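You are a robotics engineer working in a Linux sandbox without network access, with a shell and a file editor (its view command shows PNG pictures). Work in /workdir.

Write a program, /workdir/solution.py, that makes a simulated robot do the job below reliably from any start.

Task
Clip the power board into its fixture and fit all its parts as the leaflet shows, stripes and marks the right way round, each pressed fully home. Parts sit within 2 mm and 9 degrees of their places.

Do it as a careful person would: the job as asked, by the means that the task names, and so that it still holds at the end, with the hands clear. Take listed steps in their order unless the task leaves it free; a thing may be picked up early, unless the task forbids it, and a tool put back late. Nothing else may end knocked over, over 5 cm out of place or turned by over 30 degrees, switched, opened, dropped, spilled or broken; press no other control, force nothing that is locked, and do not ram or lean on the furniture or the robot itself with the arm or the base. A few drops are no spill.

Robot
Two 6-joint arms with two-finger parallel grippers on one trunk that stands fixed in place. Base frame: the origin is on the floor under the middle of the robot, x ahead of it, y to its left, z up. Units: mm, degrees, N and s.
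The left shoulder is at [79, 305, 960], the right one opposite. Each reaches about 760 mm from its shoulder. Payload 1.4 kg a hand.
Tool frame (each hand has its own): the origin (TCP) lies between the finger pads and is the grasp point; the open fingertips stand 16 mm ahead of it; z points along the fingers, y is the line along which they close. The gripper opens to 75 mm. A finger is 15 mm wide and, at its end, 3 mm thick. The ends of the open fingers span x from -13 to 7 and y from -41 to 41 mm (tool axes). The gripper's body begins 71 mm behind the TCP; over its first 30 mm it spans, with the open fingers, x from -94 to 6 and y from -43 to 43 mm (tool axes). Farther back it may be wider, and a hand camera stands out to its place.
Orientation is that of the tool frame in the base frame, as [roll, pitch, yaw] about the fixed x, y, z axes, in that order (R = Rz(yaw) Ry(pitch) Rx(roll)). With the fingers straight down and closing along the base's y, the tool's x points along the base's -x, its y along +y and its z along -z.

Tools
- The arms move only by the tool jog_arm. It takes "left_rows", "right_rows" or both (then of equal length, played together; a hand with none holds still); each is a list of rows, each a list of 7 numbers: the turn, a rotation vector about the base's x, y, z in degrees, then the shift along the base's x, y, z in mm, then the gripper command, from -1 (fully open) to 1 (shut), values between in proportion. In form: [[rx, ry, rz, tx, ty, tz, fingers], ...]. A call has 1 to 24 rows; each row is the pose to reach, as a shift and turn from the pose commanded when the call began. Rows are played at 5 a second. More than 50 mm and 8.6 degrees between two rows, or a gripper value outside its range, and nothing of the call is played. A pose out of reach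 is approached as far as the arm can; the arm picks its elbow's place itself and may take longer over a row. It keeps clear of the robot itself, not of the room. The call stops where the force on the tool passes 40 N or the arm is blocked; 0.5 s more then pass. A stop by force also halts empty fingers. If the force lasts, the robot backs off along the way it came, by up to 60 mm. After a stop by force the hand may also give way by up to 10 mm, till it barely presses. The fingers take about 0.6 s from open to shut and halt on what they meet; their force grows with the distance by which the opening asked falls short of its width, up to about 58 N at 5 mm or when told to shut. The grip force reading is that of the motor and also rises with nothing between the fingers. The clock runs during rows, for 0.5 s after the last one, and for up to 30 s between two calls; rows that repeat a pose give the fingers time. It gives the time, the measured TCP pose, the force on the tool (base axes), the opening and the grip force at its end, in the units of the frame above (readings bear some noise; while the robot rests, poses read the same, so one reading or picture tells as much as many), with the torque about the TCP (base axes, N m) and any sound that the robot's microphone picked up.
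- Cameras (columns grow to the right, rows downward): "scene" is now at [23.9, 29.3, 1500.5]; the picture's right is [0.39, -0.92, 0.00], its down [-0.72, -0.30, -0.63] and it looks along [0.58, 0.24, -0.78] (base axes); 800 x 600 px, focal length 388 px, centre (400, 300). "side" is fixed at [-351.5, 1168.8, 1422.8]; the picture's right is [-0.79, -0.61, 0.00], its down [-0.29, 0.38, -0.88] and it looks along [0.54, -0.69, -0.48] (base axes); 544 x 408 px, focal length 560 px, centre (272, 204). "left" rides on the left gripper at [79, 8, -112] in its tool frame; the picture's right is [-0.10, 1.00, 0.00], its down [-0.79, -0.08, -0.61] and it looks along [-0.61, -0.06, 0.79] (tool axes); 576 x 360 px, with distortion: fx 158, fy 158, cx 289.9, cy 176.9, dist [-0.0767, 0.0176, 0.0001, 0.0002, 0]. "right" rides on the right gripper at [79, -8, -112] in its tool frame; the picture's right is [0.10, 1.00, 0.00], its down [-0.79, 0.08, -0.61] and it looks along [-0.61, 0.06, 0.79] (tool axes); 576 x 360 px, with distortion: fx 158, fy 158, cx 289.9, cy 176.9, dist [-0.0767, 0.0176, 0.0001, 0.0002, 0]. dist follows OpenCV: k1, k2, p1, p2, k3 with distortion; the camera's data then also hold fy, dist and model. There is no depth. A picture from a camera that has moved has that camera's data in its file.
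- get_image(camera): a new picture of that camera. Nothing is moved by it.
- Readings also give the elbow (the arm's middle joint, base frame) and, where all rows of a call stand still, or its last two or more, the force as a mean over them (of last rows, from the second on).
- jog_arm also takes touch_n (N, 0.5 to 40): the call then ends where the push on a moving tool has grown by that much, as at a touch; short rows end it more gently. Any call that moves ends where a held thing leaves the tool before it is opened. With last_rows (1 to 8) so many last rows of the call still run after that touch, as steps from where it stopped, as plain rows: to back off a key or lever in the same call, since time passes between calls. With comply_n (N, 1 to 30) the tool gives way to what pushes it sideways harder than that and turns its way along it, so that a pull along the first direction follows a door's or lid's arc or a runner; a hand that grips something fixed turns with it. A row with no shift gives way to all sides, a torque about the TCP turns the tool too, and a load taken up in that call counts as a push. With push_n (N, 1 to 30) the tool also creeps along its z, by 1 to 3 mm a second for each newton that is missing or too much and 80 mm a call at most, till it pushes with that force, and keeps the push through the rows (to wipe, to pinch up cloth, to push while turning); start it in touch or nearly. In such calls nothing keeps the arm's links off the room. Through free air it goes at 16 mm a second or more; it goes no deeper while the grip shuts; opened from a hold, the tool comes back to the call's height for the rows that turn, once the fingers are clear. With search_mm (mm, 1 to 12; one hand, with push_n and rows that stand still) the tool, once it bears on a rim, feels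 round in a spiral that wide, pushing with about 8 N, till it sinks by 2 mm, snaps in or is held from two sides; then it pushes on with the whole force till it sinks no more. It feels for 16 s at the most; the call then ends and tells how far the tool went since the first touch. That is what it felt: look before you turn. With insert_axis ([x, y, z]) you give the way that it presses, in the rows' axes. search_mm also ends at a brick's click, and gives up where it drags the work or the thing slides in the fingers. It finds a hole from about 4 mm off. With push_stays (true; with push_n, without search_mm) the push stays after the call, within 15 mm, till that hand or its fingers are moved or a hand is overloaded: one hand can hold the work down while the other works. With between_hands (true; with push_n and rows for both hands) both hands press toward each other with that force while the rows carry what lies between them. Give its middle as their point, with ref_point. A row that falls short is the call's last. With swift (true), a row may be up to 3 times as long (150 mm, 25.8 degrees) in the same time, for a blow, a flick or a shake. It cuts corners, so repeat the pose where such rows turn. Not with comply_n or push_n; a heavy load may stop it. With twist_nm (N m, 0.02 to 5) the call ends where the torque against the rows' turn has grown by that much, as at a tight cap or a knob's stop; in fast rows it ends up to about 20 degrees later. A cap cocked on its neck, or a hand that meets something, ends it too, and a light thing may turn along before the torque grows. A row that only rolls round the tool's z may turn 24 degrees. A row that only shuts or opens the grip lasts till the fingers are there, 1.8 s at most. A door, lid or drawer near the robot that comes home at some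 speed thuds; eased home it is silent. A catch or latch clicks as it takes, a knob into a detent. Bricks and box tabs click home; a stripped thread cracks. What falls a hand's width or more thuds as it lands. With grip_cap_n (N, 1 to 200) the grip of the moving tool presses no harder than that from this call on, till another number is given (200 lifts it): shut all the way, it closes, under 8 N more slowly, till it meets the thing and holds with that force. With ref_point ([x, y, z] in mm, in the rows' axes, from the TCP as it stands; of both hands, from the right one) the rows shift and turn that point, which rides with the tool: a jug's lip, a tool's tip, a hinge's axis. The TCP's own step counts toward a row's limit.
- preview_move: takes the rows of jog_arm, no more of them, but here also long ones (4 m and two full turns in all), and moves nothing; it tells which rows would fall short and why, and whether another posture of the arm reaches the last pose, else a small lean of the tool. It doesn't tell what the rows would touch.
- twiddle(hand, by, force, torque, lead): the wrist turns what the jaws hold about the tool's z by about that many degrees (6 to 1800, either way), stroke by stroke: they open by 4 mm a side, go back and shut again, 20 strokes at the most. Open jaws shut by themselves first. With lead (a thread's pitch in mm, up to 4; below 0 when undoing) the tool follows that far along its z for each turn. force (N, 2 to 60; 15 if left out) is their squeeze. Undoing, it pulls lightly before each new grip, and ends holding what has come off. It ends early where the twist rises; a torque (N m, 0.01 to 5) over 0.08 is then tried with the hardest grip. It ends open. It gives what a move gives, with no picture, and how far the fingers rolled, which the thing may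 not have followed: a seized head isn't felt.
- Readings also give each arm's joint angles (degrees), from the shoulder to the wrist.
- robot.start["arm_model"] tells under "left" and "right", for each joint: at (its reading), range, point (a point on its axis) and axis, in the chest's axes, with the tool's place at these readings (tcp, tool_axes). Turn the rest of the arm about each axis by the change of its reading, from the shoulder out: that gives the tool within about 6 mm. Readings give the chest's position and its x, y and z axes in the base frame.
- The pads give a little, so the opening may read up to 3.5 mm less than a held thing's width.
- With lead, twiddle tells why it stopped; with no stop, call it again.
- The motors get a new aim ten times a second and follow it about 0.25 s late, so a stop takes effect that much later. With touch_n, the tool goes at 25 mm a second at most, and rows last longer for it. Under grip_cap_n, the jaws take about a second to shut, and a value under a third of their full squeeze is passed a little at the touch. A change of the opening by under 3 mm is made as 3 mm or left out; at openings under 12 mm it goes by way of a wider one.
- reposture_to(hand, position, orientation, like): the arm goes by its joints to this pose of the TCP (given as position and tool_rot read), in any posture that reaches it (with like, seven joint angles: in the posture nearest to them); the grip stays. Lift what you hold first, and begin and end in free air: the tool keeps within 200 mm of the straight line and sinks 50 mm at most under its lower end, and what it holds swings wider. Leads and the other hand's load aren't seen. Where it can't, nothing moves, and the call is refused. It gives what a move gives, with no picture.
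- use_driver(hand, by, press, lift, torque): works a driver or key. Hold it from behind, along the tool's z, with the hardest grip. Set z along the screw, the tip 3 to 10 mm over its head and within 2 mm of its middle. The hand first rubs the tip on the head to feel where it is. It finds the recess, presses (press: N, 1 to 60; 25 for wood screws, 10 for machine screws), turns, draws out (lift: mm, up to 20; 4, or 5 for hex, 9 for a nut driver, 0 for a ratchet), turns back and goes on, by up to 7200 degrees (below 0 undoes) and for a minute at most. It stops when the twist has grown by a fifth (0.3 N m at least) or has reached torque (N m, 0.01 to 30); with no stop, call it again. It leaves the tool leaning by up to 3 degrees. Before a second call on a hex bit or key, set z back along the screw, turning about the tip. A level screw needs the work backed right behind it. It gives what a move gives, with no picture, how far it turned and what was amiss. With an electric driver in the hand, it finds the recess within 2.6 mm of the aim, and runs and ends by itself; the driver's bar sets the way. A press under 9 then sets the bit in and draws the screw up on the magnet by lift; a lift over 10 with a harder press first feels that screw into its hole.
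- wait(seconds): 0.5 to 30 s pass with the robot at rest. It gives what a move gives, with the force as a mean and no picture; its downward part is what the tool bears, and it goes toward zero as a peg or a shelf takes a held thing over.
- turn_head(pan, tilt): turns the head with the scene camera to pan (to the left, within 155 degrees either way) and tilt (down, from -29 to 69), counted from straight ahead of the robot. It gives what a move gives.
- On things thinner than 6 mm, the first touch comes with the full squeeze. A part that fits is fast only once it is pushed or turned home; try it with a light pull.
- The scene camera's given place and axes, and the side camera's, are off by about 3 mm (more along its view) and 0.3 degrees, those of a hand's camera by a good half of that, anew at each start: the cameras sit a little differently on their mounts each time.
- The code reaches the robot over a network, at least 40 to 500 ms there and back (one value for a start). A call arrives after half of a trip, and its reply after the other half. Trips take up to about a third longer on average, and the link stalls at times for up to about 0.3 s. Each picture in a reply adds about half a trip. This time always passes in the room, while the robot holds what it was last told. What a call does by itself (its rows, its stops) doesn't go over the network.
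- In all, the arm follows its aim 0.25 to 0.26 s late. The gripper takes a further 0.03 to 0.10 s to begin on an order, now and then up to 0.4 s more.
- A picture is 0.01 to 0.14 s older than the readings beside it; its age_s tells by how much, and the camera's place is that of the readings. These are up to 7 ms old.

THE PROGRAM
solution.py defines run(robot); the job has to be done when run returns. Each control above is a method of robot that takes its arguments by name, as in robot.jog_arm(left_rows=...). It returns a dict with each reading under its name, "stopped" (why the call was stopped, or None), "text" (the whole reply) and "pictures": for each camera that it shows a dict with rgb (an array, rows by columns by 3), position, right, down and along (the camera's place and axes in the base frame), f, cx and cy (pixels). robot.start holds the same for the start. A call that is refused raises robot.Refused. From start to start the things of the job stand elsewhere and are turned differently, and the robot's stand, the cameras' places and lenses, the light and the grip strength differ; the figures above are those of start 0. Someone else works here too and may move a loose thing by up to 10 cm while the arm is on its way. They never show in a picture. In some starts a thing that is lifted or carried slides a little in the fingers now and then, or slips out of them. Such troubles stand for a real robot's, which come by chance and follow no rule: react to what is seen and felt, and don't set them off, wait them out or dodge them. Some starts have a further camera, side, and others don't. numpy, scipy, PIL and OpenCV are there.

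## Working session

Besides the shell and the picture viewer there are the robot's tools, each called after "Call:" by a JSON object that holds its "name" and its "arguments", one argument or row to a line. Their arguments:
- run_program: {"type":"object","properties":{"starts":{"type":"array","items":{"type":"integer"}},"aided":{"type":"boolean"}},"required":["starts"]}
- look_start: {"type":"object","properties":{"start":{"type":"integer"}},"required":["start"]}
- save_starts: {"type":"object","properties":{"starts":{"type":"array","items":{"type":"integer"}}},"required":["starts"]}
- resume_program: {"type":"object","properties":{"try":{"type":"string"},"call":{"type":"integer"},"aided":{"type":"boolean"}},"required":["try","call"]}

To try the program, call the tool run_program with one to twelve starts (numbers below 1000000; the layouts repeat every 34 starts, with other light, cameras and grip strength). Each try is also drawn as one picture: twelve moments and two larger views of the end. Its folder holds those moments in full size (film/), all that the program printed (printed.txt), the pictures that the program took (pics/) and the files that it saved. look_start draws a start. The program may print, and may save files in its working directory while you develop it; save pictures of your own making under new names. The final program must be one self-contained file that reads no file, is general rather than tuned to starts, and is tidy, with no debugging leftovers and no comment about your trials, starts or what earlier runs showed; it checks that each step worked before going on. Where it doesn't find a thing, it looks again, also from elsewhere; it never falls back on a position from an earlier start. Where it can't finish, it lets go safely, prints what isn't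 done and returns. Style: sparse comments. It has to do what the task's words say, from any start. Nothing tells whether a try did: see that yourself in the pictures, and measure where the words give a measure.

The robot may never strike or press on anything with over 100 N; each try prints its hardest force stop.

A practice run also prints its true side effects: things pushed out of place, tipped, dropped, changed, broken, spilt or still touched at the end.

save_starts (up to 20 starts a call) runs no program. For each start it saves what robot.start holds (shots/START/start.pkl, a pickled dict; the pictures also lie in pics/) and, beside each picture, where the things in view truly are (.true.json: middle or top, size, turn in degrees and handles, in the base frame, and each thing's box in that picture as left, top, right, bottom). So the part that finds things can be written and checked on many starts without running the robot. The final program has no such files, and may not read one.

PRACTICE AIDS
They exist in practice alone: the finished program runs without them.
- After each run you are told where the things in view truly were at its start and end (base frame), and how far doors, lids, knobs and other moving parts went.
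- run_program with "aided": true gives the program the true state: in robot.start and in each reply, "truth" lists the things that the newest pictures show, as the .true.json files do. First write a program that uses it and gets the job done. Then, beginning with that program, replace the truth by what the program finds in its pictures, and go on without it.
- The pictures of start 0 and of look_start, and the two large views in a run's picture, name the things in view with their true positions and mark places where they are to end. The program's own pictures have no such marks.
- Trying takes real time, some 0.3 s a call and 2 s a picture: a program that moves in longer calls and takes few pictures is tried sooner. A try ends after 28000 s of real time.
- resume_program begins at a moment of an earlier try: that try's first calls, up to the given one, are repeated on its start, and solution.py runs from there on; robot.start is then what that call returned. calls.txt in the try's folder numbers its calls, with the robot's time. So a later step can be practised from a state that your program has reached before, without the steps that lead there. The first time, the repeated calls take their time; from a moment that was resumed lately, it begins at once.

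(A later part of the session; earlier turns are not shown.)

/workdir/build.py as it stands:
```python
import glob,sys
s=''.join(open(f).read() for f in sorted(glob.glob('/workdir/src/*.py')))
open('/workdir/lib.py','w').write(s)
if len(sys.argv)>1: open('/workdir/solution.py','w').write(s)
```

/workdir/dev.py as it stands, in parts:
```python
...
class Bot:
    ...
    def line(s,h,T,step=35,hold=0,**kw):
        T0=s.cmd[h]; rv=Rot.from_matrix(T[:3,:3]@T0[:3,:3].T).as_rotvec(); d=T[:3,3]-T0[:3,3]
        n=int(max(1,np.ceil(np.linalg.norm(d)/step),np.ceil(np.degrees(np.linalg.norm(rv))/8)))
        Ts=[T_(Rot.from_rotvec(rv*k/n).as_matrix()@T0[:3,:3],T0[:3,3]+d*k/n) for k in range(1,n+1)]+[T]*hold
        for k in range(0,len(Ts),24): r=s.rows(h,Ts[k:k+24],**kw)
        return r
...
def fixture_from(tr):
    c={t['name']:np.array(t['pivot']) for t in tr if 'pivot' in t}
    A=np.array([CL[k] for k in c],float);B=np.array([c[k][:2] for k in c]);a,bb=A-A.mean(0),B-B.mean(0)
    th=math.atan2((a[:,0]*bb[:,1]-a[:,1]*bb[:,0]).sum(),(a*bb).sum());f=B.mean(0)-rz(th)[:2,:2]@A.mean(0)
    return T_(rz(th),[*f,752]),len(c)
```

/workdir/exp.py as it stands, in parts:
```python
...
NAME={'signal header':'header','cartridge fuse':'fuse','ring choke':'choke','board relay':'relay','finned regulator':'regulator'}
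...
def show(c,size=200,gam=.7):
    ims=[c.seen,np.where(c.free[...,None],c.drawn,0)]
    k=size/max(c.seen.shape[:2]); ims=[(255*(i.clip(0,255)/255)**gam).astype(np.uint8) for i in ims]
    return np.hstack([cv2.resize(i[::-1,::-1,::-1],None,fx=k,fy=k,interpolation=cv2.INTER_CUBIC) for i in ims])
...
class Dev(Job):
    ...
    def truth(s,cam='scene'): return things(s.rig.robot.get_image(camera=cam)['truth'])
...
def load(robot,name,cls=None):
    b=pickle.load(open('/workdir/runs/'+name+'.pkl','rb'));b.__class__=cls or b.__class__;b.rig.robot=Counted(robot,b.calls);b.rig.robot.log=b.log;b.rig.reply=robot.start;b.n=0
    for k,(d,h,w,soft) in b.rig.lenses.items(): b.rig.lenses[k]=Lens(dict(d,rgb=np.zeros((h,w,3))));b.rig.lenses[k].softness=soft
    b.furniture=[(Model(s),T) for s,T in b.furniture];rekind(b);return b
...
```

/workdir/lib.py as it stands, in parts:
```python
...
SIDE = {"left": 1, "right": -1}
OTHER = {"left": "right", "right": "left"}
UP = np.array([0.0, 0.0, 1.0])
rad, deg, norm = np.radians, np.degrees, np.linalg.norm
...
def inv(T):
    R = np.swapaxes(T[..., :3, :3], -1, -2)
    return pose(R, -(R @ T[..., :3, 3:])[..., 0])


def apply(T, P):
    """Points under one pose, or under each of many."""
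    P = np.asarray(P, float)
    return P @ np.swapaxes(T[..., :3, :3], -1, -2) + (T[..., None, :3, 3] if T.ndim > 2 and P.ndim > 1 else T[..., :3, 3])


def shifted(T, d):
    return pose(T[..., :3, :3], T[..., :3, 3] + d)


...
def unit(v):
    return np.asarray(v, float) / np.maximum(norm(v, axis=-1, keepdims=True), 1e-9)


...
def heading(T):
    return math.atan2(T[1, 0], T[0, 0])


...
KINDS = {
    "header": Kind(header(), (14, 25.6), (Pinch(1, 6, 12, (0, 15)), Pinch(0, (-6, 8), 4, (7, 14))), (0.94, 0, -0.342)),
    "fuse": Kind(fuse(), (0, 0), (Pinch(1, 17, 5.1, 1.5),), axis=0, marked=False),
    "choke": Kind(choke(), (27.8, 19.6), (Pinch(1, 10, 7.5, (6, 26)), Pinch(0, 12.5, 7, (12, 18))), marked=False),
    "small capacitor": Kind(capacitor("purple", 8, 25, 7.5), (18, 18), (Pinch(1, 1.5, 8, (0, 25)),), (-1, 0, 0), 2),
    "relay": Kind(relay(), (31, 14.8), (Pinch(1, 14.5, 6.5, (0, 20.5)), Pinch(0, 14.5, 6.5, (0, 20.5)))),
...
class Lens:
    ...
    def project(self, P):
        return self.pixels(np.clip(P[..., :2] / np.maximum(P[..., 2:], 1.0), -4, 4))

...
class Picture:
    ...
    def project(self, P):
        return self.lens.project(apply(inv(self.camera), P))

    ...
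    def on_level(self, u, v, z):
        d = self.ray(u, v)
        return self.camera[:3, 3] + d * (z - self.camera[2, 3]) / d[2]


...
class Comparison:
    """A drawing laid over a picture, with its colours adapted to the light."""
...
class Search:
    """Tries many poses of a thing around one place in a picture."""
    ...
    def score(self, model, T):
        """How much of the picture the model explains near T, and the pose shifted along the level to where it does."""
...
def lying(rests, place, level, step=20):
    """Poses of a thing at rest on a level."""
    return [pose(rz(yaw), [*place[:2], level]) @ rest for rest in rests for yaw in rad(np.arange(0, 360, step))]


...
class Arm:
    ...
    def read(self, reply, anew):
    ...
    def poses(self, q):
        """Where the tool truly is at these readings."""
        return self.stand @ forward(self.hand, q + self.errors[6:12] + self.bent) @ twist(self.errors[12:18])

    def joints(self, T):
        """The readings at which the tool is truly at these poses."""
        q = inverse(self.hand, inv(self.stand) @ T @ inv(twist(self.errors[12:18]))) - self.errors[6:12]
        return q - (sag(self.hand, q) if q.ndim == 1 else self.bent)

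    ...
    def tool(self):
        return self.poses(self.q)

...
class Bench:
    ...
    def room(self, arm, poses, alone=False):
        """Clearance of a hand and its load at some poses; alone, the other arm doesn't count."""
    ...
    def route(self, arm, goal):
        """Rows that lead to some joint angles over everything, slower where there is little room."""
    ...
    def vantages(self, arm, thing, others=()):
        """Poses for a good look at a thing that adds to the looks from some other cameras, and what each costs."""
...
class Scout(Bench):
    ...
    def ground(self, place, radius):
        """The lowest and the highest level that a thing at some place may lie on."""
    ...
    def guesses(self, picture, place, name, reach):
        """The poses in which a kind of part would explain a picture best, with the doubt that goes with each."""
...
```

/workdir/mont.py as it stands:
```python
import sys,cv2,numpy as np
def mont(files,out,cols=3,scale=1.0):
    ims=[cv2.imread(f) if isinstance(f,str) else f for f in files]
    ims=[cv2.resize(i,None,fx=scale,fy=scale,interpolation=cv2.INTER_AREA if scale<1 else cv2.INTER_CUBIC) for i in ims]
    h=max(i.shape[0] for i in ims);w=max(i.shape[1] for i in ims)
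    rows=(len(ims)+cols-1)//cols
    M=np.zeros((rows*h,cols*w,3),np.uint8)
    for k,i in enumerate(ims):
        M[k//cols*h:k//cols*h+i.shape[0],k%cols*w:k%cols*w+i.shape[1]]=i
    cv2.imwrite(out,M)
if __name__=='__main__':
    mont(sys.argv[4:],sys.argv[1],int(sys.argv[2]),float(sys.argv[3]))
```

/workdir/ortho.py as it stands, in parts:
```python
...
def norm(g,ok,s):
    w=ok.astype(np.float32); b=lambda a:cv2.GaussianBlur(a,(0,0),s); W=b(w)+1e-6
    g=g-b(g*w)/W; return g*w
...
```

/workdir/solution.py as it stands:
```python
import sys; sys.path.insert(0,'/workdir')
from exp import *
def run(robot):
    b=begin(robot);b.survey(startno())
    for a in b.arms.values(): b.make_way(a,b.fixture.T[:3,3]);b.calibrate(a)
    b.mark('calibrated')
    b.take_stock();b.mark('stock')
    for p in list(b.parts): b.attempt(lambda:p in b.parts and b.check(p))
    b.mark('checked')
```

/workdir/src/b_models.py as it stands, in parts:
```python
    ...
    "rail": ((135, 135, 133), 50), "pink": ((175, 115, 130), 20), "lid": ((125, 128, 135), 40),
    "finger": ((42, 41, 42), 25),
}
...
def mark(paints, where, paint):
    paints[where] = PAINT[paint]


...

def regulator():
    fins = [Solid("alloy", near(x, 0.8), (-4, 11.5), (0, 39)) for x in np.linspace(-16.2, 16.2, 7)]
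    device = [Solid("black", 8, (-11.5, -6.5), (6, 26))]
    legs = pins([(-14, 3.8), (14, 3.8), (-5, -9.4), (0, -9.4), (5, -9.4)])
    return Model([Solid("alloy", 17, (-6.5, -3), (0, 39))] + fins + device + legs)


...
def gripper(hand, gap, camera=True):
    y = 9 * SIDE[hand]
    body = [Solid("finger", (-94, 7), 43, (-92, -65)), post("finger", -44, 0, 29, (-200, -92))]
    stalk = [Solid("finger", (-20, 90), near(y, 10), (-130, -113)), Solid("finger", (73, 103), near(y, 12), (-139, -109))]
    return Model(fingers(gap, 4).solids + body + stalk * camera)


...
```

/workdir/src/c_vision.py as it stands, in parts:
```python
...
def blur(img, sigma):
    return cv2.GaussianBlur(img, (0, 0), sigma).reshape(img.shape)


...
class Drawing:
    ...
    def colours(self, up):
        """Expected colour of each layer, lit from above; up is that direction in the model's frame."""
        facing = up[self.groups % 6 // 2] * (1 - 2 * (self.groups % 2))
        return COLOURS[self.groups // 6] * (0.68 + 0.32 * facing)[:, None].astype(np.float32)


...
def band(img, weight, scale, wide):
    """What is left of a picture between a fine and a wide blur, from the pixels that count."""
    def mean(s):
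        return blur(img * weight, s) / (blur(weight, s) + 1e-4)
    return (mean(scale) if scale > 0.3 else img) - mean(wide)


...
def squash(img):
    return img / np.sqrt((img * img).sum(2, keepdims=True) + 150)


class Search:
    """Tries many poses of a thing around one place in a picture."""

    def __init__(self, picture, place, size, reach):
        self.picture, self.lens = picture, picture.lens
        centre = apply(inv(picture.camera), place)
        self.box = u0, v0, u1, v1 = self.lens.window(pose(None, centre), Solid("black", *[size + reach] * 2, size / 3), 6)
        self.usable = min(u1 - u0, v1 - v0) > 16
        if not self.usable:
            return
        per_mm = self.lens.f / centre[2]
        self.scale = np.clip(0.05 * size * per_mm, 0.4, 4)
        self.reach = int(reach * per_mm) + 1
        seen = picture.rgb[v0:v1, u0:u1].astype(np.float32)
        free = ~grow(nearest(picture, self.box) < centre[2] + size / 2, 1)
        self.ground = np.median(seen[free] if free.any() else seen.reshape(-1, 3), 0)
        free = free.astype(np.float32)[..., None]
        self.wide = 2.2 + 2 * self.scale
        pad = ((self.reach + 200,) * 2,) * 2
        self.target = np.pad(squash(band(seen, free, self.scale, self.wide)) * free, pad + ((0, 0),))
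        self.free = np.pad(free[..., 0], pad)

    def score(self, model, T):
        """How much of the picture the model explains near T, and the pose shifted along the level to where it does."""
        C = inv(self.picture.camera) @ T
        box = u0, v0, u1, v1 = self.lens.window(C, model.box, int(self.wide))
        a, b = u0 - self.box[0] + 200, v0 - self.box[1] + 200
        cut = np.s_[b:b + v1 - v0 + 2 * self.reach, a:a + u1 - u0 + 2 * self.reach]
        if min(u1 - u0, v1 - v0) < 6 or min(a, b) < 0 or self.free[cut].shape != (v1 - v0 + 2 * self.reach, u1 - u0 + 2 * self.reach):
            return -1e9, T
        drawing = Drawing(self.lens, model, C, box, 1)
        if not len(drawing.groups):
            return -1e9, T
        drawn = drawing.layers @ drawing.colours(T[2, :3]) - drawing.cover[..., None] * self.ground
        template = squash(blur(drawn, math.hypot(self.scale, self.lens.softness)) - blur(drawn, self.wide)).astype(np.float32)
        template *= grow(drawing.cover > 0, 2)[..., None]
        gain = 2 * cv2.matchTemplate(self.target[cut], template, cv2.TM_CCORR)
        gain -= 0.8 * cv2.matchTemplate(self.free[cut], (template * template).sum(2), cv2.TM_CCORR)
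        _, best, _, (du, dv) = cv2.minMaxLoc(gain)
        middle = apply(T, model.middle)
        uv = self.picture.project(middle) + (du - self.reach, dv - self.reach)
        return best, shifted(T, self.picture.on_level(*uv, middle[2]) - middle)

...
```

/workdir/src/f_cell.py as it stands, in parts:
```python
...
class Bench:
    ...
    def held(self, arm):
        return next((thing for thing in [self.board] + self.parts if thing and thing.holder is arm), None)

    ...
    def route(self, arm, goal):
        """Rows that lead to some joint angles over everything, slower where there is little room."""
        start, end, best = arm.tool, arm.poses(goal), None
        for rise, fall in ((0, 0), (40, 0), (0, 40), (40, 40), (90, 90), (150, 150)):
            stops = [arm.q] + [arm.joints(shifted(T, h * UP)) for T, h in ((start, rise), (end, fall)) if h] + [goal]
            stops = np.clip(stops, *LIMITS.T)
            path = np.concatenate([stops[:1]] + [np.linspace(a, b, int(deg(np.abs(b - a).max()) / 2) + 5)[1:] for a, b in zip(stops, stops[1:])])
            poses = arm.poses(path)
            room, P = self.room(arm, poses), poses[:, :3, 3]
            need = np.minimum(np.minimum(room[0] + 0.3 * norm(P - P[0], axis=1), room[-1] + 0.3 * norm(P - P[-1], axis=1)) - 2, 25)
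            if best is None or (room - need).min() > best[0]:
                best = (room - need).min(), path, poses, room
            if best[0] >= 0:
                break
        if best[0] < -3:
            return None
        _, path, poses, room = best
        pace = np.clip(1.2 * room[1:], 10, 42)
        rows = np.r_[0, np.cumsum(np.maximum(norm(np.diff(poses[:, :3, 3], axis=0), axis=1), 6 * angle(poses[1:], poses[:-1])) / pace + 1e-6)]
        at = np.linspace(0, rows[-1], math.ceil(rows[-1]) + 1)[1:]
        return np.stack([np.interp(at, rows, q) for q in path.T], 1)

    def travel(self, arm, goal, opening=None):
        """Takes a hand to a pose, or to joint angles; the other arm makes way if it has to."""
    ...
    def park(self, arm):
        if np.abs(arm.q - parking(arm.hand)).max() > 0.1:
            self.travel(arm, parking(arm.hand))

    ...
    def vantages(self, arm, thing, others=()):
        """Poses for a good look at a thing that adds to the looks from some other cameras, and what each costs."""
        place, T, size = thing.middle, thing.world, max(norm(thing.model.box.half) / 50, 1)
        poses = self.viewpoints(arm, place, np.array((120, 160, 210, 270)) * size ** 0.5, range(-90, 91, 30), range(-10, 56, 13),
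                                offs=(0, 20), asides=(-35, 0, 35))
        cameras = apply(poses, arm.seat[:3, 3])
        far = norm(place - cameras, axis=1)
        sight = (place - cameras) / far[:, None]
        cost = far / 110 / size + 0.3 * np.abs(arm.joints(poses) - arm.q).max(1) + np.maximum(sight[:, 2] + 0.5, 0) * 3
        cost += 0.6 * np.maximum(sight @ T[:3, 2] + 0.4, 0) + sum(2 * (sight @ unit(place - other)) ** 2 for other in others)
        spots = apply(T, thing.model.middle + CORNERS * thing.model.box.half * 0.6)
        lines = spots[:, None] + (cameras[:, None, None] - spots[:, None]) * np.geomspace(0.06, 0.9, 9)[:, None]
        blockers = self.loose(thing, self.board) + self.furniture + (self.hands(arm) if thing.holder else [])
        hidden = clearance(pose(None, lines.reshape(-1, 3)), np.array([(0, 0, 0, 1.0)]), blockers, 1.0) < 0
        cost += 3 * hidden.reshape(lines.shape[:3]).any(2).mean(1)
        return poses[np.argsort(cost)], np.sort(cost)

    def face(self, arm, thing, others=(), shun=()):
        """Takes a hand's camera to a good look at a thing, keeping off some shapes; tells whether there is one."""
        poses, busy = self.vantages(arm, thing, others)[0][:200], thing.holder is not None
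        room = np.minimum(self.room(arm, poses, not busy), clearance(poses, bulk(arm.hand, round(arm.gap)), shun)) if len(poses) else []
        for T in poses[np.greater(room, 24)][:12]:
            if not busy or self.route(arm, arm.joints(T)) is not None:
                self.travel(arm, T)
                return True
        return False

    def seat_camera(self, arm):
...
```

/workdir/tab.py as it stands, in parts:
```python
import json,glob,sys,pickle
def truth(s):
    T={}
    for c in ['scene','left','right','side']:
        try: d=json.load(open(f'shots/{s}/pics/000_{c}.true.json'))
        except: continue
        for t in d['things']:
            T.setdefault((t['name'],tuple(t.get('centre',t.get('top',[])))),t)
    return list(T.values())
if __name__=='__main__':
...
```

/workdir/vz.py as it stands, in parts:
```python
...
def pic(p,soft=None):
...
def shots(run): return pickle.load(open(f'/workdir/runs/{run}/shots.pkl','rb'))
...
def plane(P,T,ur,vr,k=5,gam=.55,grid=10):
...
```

View /workdir/v/a.png

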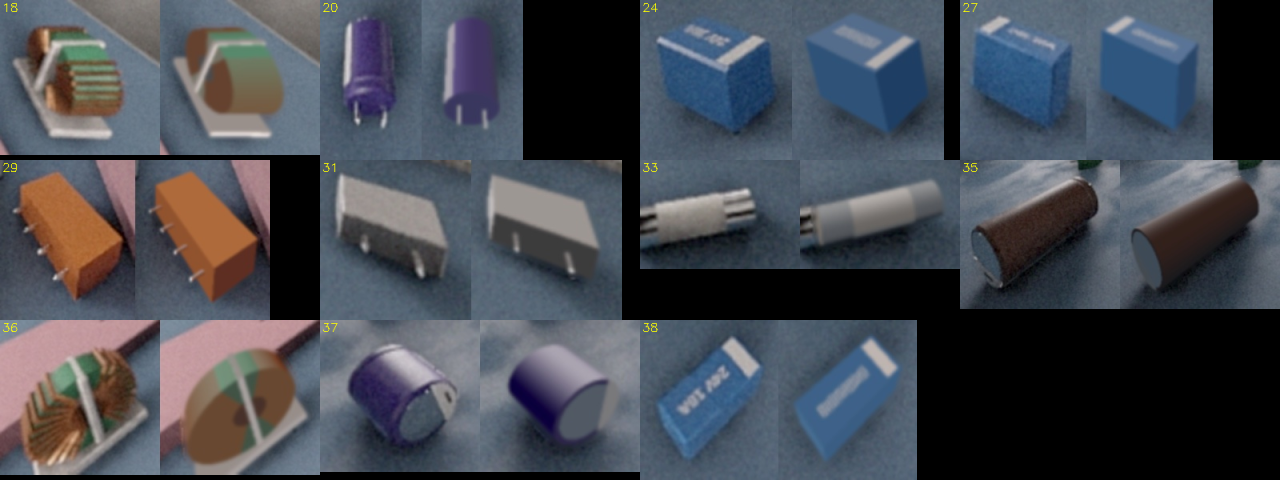

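```bash
cd /workdir && cat > vz2.py <<'E'
from exp import *
from mont import mont
import glob
_L={}
def rec(run,n):
    R=glob.glob(f'/workdir/runs/{run}*')[0];d=pickle.load(open(f'{R}/fit{n:03d}.pkl','rb'));rgb=cv2.imread(f"{R}/{d['file']}")[...,::-1]
    key=(R,d['hand'])
    if key not in _L: _L[key]=Lens(dict(f=d['f'],cx=d['centre'][0]+.5,cy=d['centre'][1]+.5,dist=d['dist'],rgb=rgb))
    _L[key].softness=d['soft']
    return Picture(_L[key],rgb,d['camera'],[(gripper(h,round(g),h!=d['hand']),T) for h,g,T in d['tools']]+[(KINDS[n].model,T) for n,T in d['others']]),d
def crop(P,c,r=45,size=240,gam=.65):
    u,v=P.project(np.array(c,float));u=int(u);v=int(v)
    i=np.pad(P.rgb,((r,r),(r,r),(0,0)))[v:v+2*r,u:u+2*r]
    return cv2.resize((255*(i[::-1,::-1,::-1]/255)**gam).astype(np.uint8),(size,size),interpolation=cv2.INTER_CUBIC)
class Dummy:
    start={'t':0};Refused=Exception
def offline(name,cls=None):
    b=load(Dummy(),name,cls);b.log=print;return b
E
cat > t23.py <<'E'
from vz2 import *
b=offline('027_start17/state35');ims=[]
for n,name in ((15,'three-way terminal'),(16,'large capacitor'),(21,'small capacitor'),(22,'regulator'),(25,'transformer'),(32,'fuse')):
    P,d=rec('027',n);ims.append(crop(P,d['place'],55,200));g=b.guesses(P,d['place'],name,14)
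    print(name,b.ground(d['place'],20),[(int(e.gain),round(float(e.match),2)) for e,_,_ in g],P.project(d['place']))
    ims.append(show(g[0][0].last) if g and g[0][0].last else ims[-1]*0)
mont(ims,'v/a.png',4,.8)
E
OMP_NUM_THREADS=1 python t23.py
```

```text
three-way terminal (np.float64(740.0), np.float64(740.0)) [] [295.9  63.8]
large capacitor (np.float64(740.0), np.float64(740.0)) [(-106, 0.42), (-179, 0.43), (-320, 0.16), (-361, 0.11), (-366, 0.06), (-626, 0.06)] [147.9  69.1]
small capacitor (np.float64(740.0), np.float64(740.0)) [] [286.5  66.8]
regulator (np.float64(740.0), np.float64(740.0)) [(-52, 0.14), (-140, 0.13), (-447, -0.01), (-525, -0.08), (-554, 0.04)] [293.2  65.6]
transformer (np.float64(740.0), np.float64(740.0)) [(-260, 0.48), (-407, 0.38), (-563, 0.31), (-729, 0.18), (-790, 0.19), (-1002, 0.11)] [165.1  55.8]
fuse (np.float64(740.0), np.float64(740.0)) [(140, 0.58), (137, 0.58)] [290.9  57.4]
```

View /workdir/v/a.png

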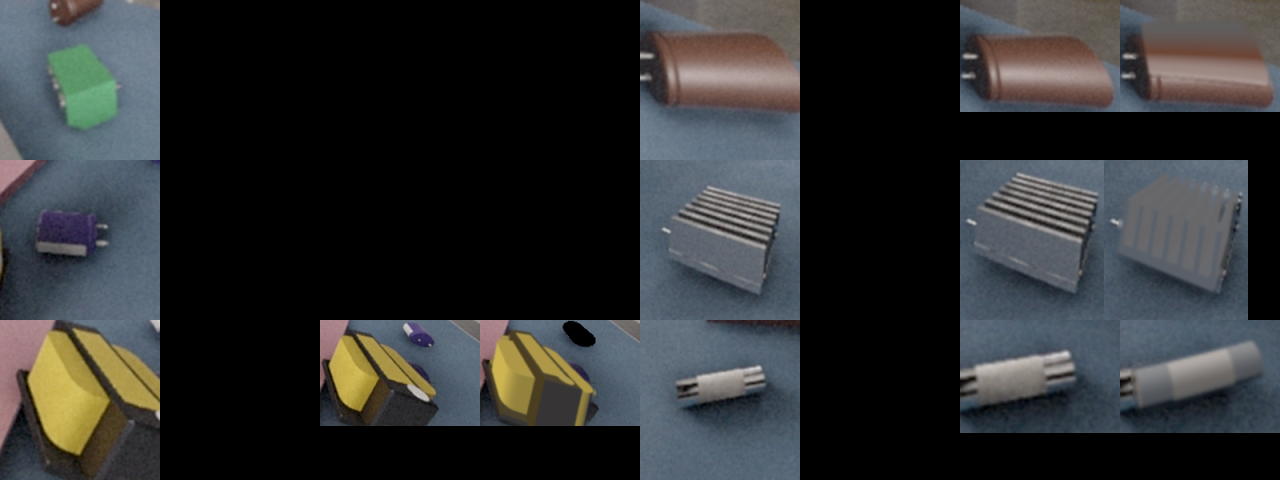

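```bash
cd /workdir && cat > t24.py <<'E'
from vz2 import *
b=offline('027_start17/state35');ims=[]
for n,name in ((15,'three-way terminal'),(21,'small capacitor'),(32,'fuse')):
    P,d=rec('027',n);k=KINDS[name];size=norm(k.model.box.half);pl=d['place']
    S=Search(P,np.r_[pl[:2],740+size/2],size,14);print(name,S.box,S.scale,S.reach,S.wide,S.ground,P.lens.softness,S.free.sum())
    t=time.time();r=sorted((S.score(k.model,T) for T in lying(k.rests,pl,740)),key=lambda g:-g[0]);print(time.time()-t,[(int(g),T[:3,3].round()) for g,T in r[:3]])
    u0,v0,u1,v1=S.box;o=S.reach+200;tg=S.target[o:o+v1-v0,o:o+u1-u0]
    ims.append(cv2.resize((128+120*tg[::-1,::-1,::-1]).astype(np.uint8),None,fx=2,fy=2));ims.append(show(Comparison(P,k.model,r[0][1],0)))
mont(ims,'v/a.png',2,.8)
E
OMP_NUM_THREADS=1 python t24.py
```

```text
three-way terminal (231, 2, 364, 133) 1.6649919950370782 24 5.5299839900741565 [64. 82. 91.] 1.1 17423.0
0.45081377029418945 [(-113, array([336.,  40., 747.])), (-123, array([340.,  21., 759.])), (-150, array([352.,  30., 747.]))]
small capacitor (224, 6, 349, 129) 1.5124907910626615 23 5.224981582125324 [42. 53. 64.] 0.75 15375.0
0.6719918251037598 [(-11, array([ 239., -333.,  748.])), (-17, array([ 268., -341.,  748.])), (-53, array([ 263., -324.,  748.]))]
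fuse (221, 0, 361, 130) 1.7630243481211703 25 5.726048696242341 [49. 63. 76.] 0.75 18200.0
0.12215566635131836 [(309, array([ 272., -239.,  745.])), (309, array([ 272., -239.,  745.])), (59, array([ 272., -230.,  745.]))]
```

View /workdir/v/a.png

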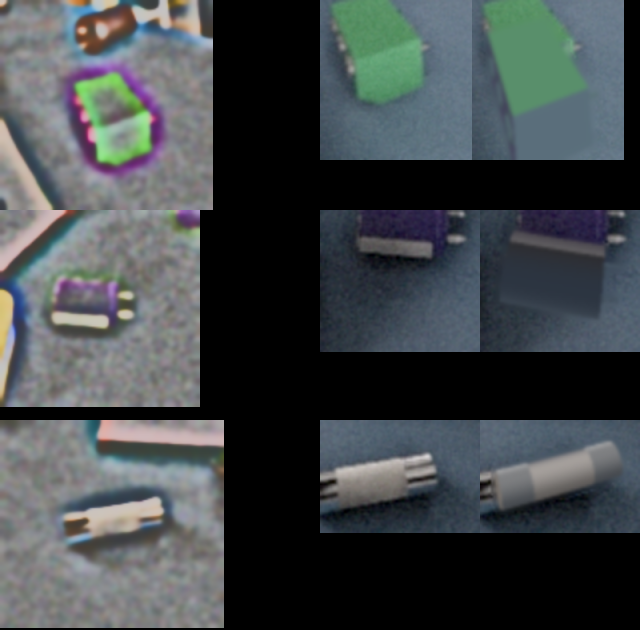

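```bash
cd /workdir && cat > t25.py <<'E'
from vz2 import *
b=offline('027_start17/state63');P,d=rec('027',38)
for h,g,T in d['tools']: a=b.arms[h];a.q=a.joints(T);print(h,T[:3,3],deg(a.q))
a=b.arms['right'];p=b.parts[3];print(p.name,p.middle)
t=time.time();V,c=b.vantages(a,p,p.eyes[-1:]);print(time.time()-t,len(V));r=b.room(a,V[:200],True);V=V[:200][r>24]
print(b.room(a,a.tool[None]))
for T in V[:6]:
    q=a.joints(T);path=np.linspace(a.q,q,12);t=time.time();print(T[:3,3],deg(q),b.room(a,a.poses(path)),b.route(a,q) is not None,round(time.time()-t,2))
E
OMP_NUM_THREADS=1 python t25.py; python - <<'E'
import os;os.chdir('/workdir')
from exp import *
from tab import truth
for s in range(34):
    tr=truth(s);F,n=fixture_from(tr);o=[]
    for t in tr:
        nm=NAME.get(t['name'],t['name'])
        if nm in KINDS:
            p=apply(inv(F),t['centre']);i=(np.abs(p[:2])<(135,95)).all();od=min(t['tilt']%90,-t['tilt']%90)>7 and not(nm=='header' and abs(t['tilt']-70)<3)
            if i or od or t['foot_top_z'][0]>743: o.append(nm[:3]+'F'*int(i)+(f"/{t['tilt']}" if od else '')+('^' if t['foot_top_z'][0]>743 else ''))
    print(s,F[:2,3].round().astype(int),int(deg(heading(F))+90),*o,end=' | ')
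E
```

```text
left [264.1 148.2 802.1] [ 24.3  -0.7 159.1  -8.8 -29.9 -41.9]
right [ 580.9 -377.2  784.4] [-7.2 65.6 46.4 62.8 17.5 79.8]
relay [ 525.8 -224.9  754.5]
0.027077198028564453 486
[27.7]
[ 532.6 -186.3  823.5] [  2.7  37.8 101.9   8.1 -47.2 -56. ] [ 27.7  30.6  14.1  -0.6  -8.6 -21.3 -14.1  -4.6  -8.8  -9.2   7.3  30.5] False 0.09
[ 510.  -173.7  813. ] [  7.4  49.6  74.8  54.8 -40.3 -95.8] [ 27.7  31.5   9.6   6.8 -14.5  -3.5   2.2  -4.9   4.2  16.   29.1  36.6] False 0.1
[ 512.3 -188.1  823.5] [   1.5   54.6   68.4   65.7  -52.5 -106.7] [27.7 30.3  9.1 15.6 -5.4  2.1 11.7  2.7  6.3 17.4 31.  40. ] False 0.11
[ 520.9 -216.9  846.4] [ -1.6  33.5 102.3  16.5 -49.1 -61.9] [27.7 34.  20.3  9.2  4.5 -9.2 -5.5  9.6 14.5 -0.7 15.1 37.7] False 0.09
[ 516.5 -213.9  797.9] [ 11.7  48.4  76.   52.1 -14.3 -90.6] [27.7 31.1 10.   7.9 -9.7 -5.8  0.4 -5.4 -0.2 15.3 25.6 25. ] False 0.11
[ 514.3 -200.1  842.7] [   4.    48.7   69.4   64.2  -40.1 -100.3] [27.7 34.2 15.2 13.8 -4.  -1.8  8.6  2.2  1.9 15.4 34.  39.6] False 0.1
0 [553 356] 90 cho/10 fus/150 | 1 [471 -69] -14 relF fouF/98 larF | 2 [436  77] 1 larF fusF^ | 3 [478  40] -7 smaF traF | 4 [430  56] -12 smaF smaF larF fusF^ | 5 [472 -32] -6 larF | 6 [ 395 -136] 90 heaF smaF larF | 7 [480  -3] 0 relF | 8 [465 234] 12 smaF relF | 9 [351 -10] 90 heaF smaF relF fus^ | 10 [627 163] 90 relF | 11 [431 132] 14 relF fou/98 | 12 [486  49] 11 smaF relF | 13 [ 317 -333] 90 smaF choF traF | 14 [401  87] 1 smaF fou/114 larF fusF | 15 [269 -46] 90 relF fusF/25 | 16 [625  48] 90 larF | 17 [450 -44] -8 | 18 [473  57] 9 smaF choF fus^ | 19 [481 -25] -9 choF larF reg/98 | 20 [428 121] 8 relF larF | 21 [516  90] 10 relF | 22 [440 106] 11 heaF relF larF fusF | 23 [377  13] 90 relF relF cho/12 regF fus^ | 24 [582 174] 90 hea^ thr^ | 25 [398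 -16] 4 larF fus^ | 26 [532 132] 13 heaF fusF/134 | 27 [441  74] 6 fusF/150 | 28 [400 105] 5 cho/11 traF | 29 [459  33] 1 traF larF | 30 [586 315] 90 thrF | 31 [382 -62] 90 smaF relF fus/18 | 32 [442  37] 0 larF | 33 [492  27] 7 larF | 
```

```bash
cd /workdir && python - <<'E'
def sub(f,a,b,n=1):
    s=open(f).read(); assert a in s,(f,a); open(f,'w').write(s.replace(a,b,n))
v='src/c_vision.py'
sub(v,'''class Search:''','''def shades(rgb):
    """Two channels of hue, which light and shadow leave alone, and a weak one of brightness."""
    r, g, b = np.moveaxis(np.asarray(rgb, np.float32), -1, 0)
    total = np.maximum(r + g + b, 0) + 45
    return np.stack([230 * (r - g) / total, 135 * (r + g - 2 * b) / total, 32 * np.log(total)], -1)


class Search:''')
sub(v,"self.target = np.pad(squash(band(seen, free,","self.target = np.pad(squash(band(shades(seen), free,")
sub(v,"drawn = drawing.layers @ drawing.colours(T[2, :3]) - drawing.cover[..., None] * self.ground\n        template = squash(blur(drawn, math.hypot(self.scale, self.lens.softness)) - blur(drawn, self.wide)).astype(np.float32)",
"drawn = drawing.layers @ drawing.colours(T[2, :3]) * self.light + (1 - drawing.cover[..., None]) * self.ground\n        drawn = shades(blur(drawn, self.lens.softness))\n        template = squash(blur(drawn, self.scale) - blur(drawn, self.wide))")
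sub(v,"        free = free.astype(np.float32)[..., None]\n        self.wide","        self.light = np.clip(self.ground.sum() / 280, 0.6, 1.2)\n        free = free.astype(np.float32)[..., None]\n        self.wide")
m='src/b_models.py'
sub(m,'''def regulator():
''','''def regulator():
    def marks(P, N, paints):
        mark(paints, (np.abs(P[:, 0]) < 16.5) & (P[:, 1] > -3.1) & (P[:, 1] < 10) & (np.abs(N[:, 2]) < 0.5), "shade")
''')
sub(m,"+ fins + device + legs)","+ fins + device + legs, marks)")
sub(m,'''"finger": ((42, 41, 42), 25),''','''"finger": ((42, 41, 42), 25), "shade": ((55, 55, 56), 40),''')
f='src/f_cell.py'
sub(f,'''        for rise, fall in ((0, 0), (40, 0), (0, 40), (40, 40), (90, 90), (150, 150)):
            stops = [arm.q] + [arm.joints(shifted(T, h * UP)) for T, h in ((start, rise), (end, fall)) if h] + [goal]
''','''        for rise, fall, pull in ((0, 0, 0), (40, 0, 0), (0, 40, 0), (40, 40, 0), (90, 90, 0), (70, 70, 1), (150, 150, 0), (130, 130, 1)):
            stops = [shifted(T, h * (UP + pull * unit((150, 250 * SIDE[arm.hand], 0) - T[:3, 3] * (1, 1, 0))))
                     for T, h in ((start, rise), (end, fall)) if h]
            stops = [arm.q, *map(arm.joints, stops), goal]
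''')
sub(f,'''        lines = spots[:, None]''','''        uv = self.rig.lenses[arm.hand].project(apply(inv(poses @ arm.seat), apply(T, thing.model.box.corners)))
        cost += np.maximum(np.abs(uv - self.rig.lenses[arm.hand].centre) - (230, 155), 0).max((1, 2)) / 20
        lines = spots[:, None]''')
sub(f,"offs=(0, 20), asides=(-35, 0, 35))","offs=(0, 17), asides=(-30, 0, 30))")
sub(f,'''        for T in poses[np.greater(room, 24)][:12]:
            if not busy or self.route(arm, arm.joints(T)) is not None:
                self.travel(arm, T)
                return True
        return False
''','''        for last in (busy, True):
            for T in poses[np.greater(room, 24)][:8]:
                if self.route(arm, arm.joints(T)) is not None:
                    self.travel(arm, T)
                    return True
            if last:
                return False
            self.park(self.arms[OTHER[arm.hand]])
''')
sub(f,"poses, busy = self.vantages(arm, thing, others)[0][:200], thing.holder is not None","poses, busy = self.vantages(arm, thing, others)[0][:200], self.held(self.arms[OTHER[arm.hand]]) is not None")
E
python build.py; cat > t23.py <<'E'
from vz2 import *
b=offline('027_start17/state35');ims=[]
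for n,name in ((15,'three-way terminal'),(16,'large capacitor'),(21,'small capacitor'),(22,'regulator'),(25,'transformer'),(32,'fuse'),(17,'choke'),(19,'small capacitor'),(23,'relay'),(28,'four-way terminal'),(30,'header'),(34,'large capacitor')):
    P,d=rec('027',n);g=b.guesses(P,d['place'],name,14)
    print(name,[(int(e.gain),round(float(e.match),2)) for e,_,_ in g])
    ims.append(show(g[0][0].last) if g and g[0][0].last else np.zeros((9,9,3),np.uint8))
mont(ims,'v/a.png',4,.8)
E
rm -f v/*.png; OMP_NUM_THREADS=1 python t23.py
```

```text
three-way terminal [(172, 0.63), (168, 0.62), (158, 0.54), (113, 0.52), (28, 0.4), (-30, 0.34)]
large capacitor [(8, 0.49), (-230, 0.13), (-287, 0.13), (-335, 0.17), (-359, 0.07), (-449, 0.07)]
small capacitor [(279, 0.79), (217, 0.73), (178, 0.62), (120, 0.54), (66, 0.55), (66, 0.42)]
regulator [(1643, 0.91), (1615, 0.91)]
transformer [(-106, 0.54), (-439, 0.31), (-524, 0.2), (-528, 0.21), (-615, 0.12), (-1108, 0.07)]
fuse [(337, 0.63), (333, 0.63)]
choke [(633, 0.69), (632, 0.69)]
small capacitor [(235, 0.65), (228, 0.73), (134, 0.73), (102, 0.6), (46, 0.54), (-112, 0.3)]
relay [(496, 0.69), (267, 0.58), (264, 0.58), (263, 0.58)]
four-way terminal [(495, 0.77), (491, 0.78), (438, 0.74), (73, 0.6), (-52, 0.58), (-114, 0.47)]
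header [(692, 0.89), (563, 0.8), (192, 0.48), (147, 0.44), (-58, 0.51), (-66, 0.5)]
large capacitor [(513, 0.66), (450, 0.63), (315, 0.56), (-59, 0.4), (-561, 0.11), (-656, 0.0)]
```

View /workdir/v/a.png

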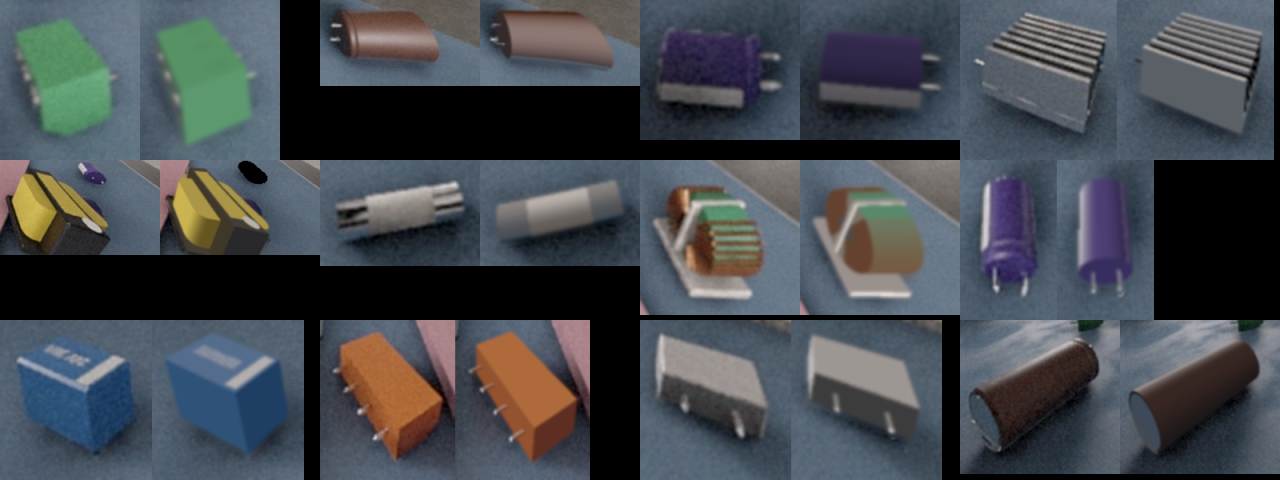

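```bash
cd /workdir && cat > t26.py <<'E'
from vz import *
from tab import truth
from dev import fixture_from
def startpic(s): return pic(pickle.load(open(f'shots/{s}/start.pkl','rb'))['pictures']['scene'])
if __name__=='__main__':
  ims=[]
  for s in (1,8,11,17,22,25):
    P=startpic(s);F,n=fixture_from(truth(s));F[2,3]=740
    ims.append(plane(P,F,(-620,620),(-280,560),.5,.8,0))
    for x in range(-600,601,100):
        for y in range(-200,501,100): cv2.circle(ims[-1],(int((x+620)*.5),int((560-y)*.5)),2,(0,0,255) if x and y else (0,255,255),-1)
  mont(ims,'v/a.png',2,1)
E
rm -f v/*.png; python t26.py
```

```text
(no output)
```

View /workdir/v/a.png

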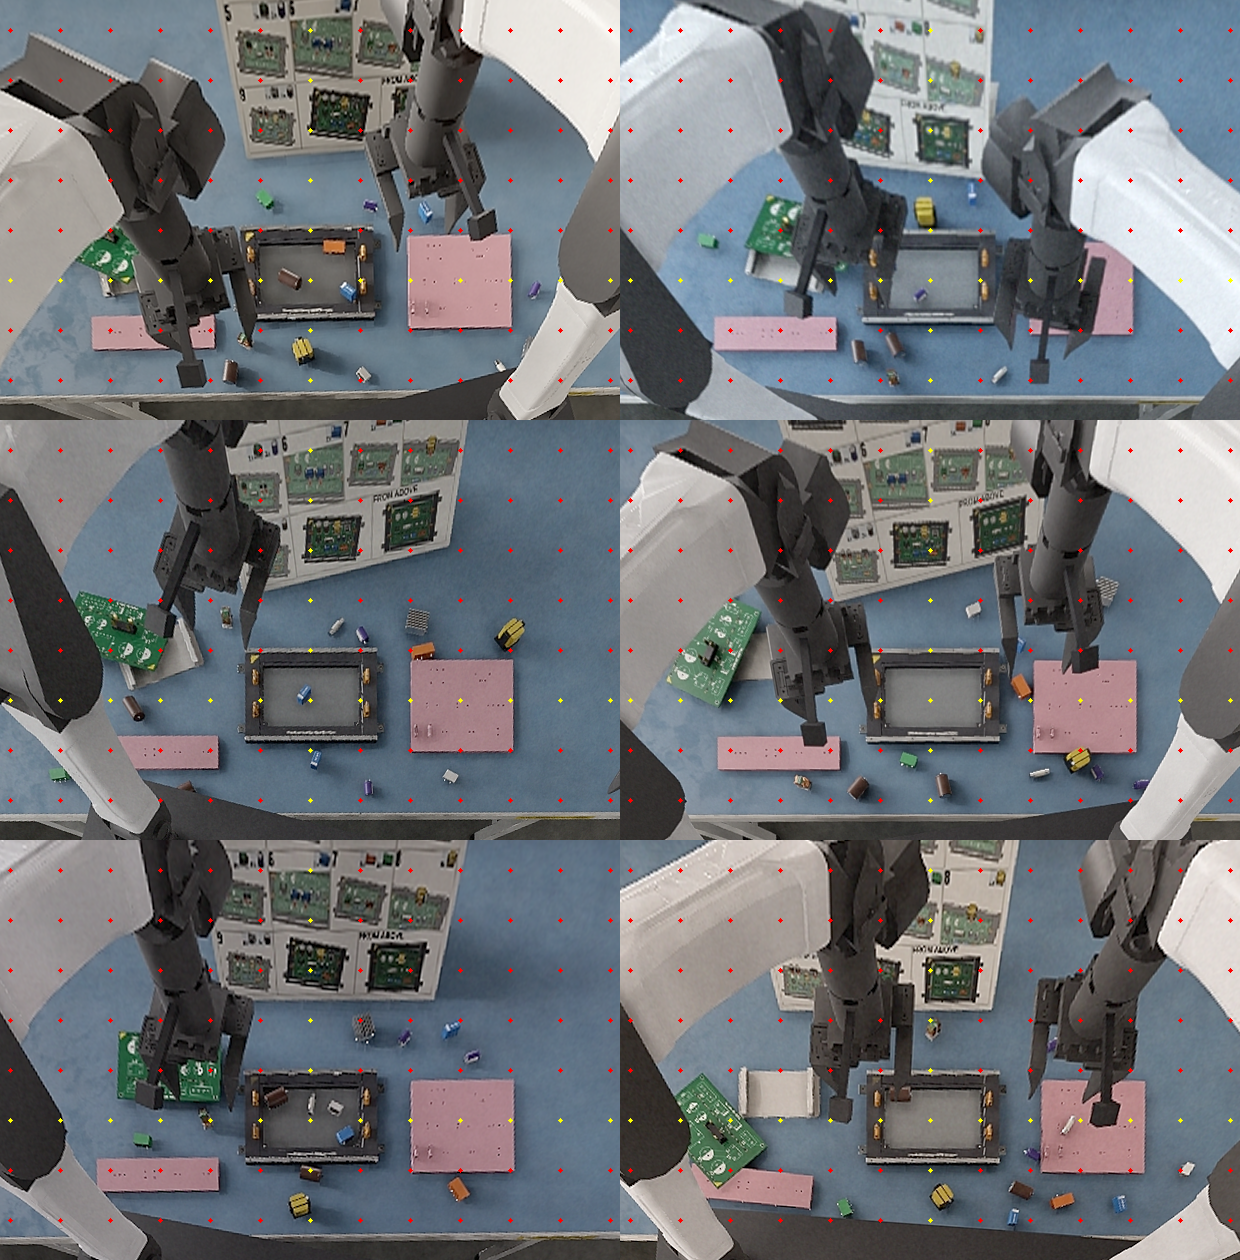

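```bash
cd /workdir && cat > t27.py <<'E'
from vz import *
from tab import truth
from dev import fixture_from
def clean(s):
    S=[p for p in shots(f'009_start{s}') if p['tag']=='survey'];return [pic(p) for p in S]
if __name__=='__main__':
  Ps=clean(7);print(len(Ps),[ (P.camera[:3,2],P.lens.f) for P in Ps]);P=Ps[0]
  i=cv2.resize(P.rgb[60:420,130:690,::-1],None,fx=2,fy=2,interpolation=cv2.INTER_CUBIC)
  for u in range(150,690,50):
    cv2.putText(i,str(u),((u-130)*2,10),0,.35,(0,255,255));cv2.line(i,((u-130)*2,10),((u-130)*2,16),(0,255,255))
  for v in range(100,420,50):
    cv2.putText(i,str(v),(0,(v-60)*2),0,.35,(0,255,255));cv2.line(i,(20,(v-60)*2),(26,(v-60)*2),(0,255,255))
  cv2.imwrite('v/a.png',i)
E
rm -f v/*.png; python t27.py
```

```text
3 [(array([ 0.57, -0.  , -0.82]), 356.6), (array([ 0.47,  0.33, -0.82]), 356.6), (array([ 0.47, -0.33, -0.82]), 356.6)]
```

View /workdir/v/a.png

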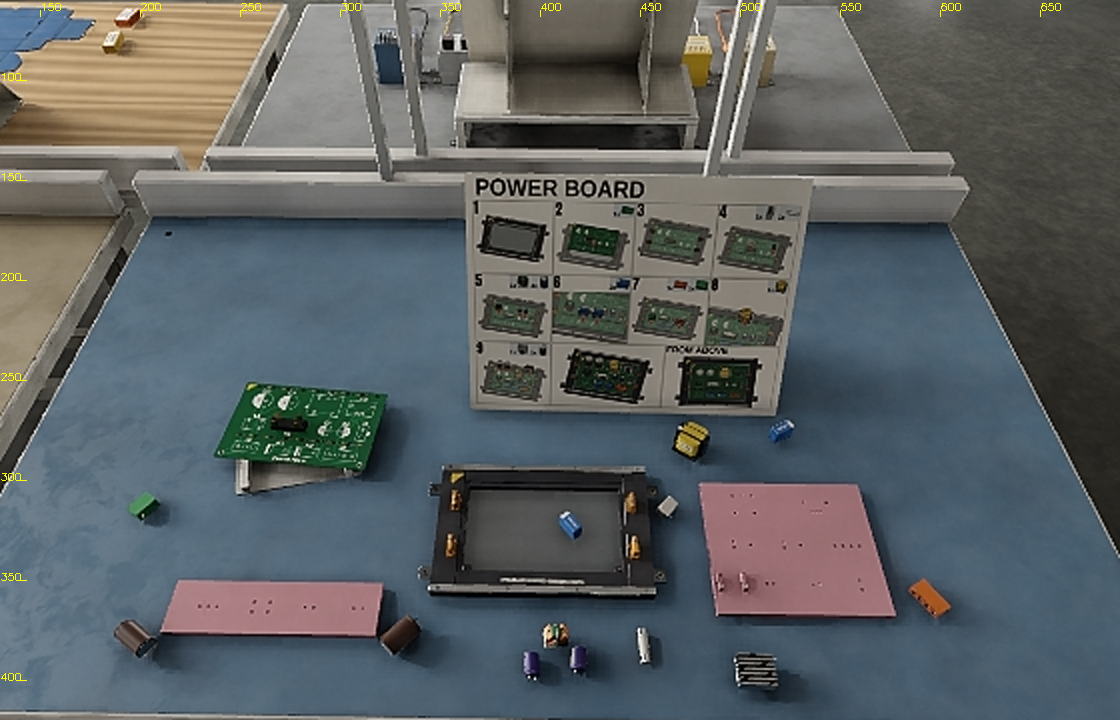

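```bash
cd /workdir && python - <<'E'
from t27 import *
from t26 import startpic
P=clean(7)[0]
a,b=P.on_level(365.3,266.5,740),P.on_level(518,268,740);print(a,b,norm(a-b))
for z in range(950,1100,20):
    c,d=P.on_level(362.7,146.5,z),P.on_level(535.7,149,z);print(z,c,d,round(norm(c-d)),norm(c-a).round())
seen={}
for s in range(34):
    for t in truth(s):
        if t['name'] not in seen: seen[t['name']]=1;print(t['name'],t.get('size'))
F=fixture_from(truth(7))[0];print(apply(inv(F),[P.on_level(u,v,z) for u,v,z in((490,351,755),(502,351,755),(479.5,302,749),(577,368,749))]))
P=startpic(25);F=fixture_from(truth(25))[0];F[2,3]=745
i=plane(P,F,(-420,-180),(-30,140),2.5,1,20)
S=[p for p in shots('006_start25')];print(len(S),[p['tag'] for p in S][:40])
cv2.imwrite('v/a.png',i)
E
```

```text
[667.86  93.42 740.  ] [ 661.74 -328.14  740.  ] 421.6023620834884
950 [908.6   96.79 950.  ] [ 896.22 -363.11  950.  ] 460 319.0
970 [876.25  93.24 970.  ] [ 864.33 -349.8   970.  ] 443 310.0
990 [843.9   89.69 990.  ] [ 832.43 -336.5   990.  ] 426 306.0
1010 [ 811.56   86.14 1010.  ] [ 800.54 -323.19 1010.  ] 409 306.0
1030 [ 779.21   82.59 1030.  ] [ 768.65 -309.88 1030.  ] 393 311.0
1050 [ 746.87   79.04 1050.  ] [ 736.76 -296.58 1050.  ] 376 320.0
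1070 [ 714.52   75.48 1070.  ] [ 704.87 -283.27 1070.  ] 359 334.0
1090 [ 682.17   71.93 1090.  ] [ 672.97 -269.96 1090.  ] 342 351.0
power board [200.0, 130.0, 21.0]
signal header [14.0, 24.0, 20.0]
small capacitor [16.0, 16.0, 30.0]
board relay [29.0, 13.0, 26.0]
ring choke [26.0, 18.0, 33.0]
transformer [42.0, 35.0, 38.0]
three-way terminal [30.0, 14.0, 24.0]
four-way terminal [40.0, 14.0, 24.0]
large capacitor [25.0, 25.0, 46.0]
finned regulator [34.0, 23.0, 44.0]
cartridge fuse [38.0, 10.0, 10.0]
narrow kitting plate [240.0, 64.0, 9.0]
front left swing clip None
front right swing clip None
back right swing clip None
back left swing clip None
wide kitting plate [200.0, 180.0, 18.0]
[[ 207.41  -77.26    3.  ]
 [ 235.04  -76.93    3.  ]
 [ 200.82   64.     -3.  ]
 [ 399.43 -114.4    -3.  ]]
80 ['', ('power board', array([342., 422., 756.])), ('power board', array([342., 422., 756.])), ('power board', array([342., 422., 756.])), ('power board', array([342., 422., 756.])), ('power board', array([342., 422., 756.])), ('power board', array([342., 422., 756.])), ('power board', array([342., 422., 756.])), ('power board', array([342., 422., 756.])), ('power board', array([342., 422., 756.])), ('power board', array([342., 422., 756.])), ('power board', array([342., 422., 756.])), ('power board', array([342., 422., 756.])), ('signal header', array([ 334., -520.,  746.])), ('signal header', array([ 334., -520.,  746.])), ('signal header', array([ 334., -520.,  746.])), ('signal header', array([ 334., -520.,  746.])), ('signal header', array([ 334., -520.,  746.])), ('signal header', array([ 334., -520.,  746.])), ('small capacitor', array([ 344., -216.,  748.])), ('small capacitor', array([ 344., -216.,  748.])), ('small capacitor', array([ 344., -216.,  748.])), ('small capacitor',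 array([ 344., -216.,  748.])), ('small capacitor', array([ 344., -216.,  748.])), ('small capacitor', array([ 344., -216.,  748.])), ('small capacitor', array([ 558., -238.,  748.])), ('small capacitor', array([ 558., -238.,  748.])), ('small capacitor', array([ 558., -238.,  748.])), ('small capacitor', array([ 558., -238.,  748.])), ('small capacitor', array([ 558., -238.,  748.])), ('small capacitor', array([ 558., -238.,  748.])), ('board relay', array([ 254., -392.,  753.])), ('board relay', array([ 254., -392.,  753.])), ('board relay', array([ 254., -392.,  753.])), ('board relay', array([ 254., -392.,  753.])), ('board relay', array([ 254., -392.,  753.])), ('board relay', array([ 254., -392.,  753.])), ('board relay', array([ 213., -187.,  753.])), ('board relay', array([ 213., -187.,  753.])), ('board relay', array([ 213., -187.,  753.]))]
```

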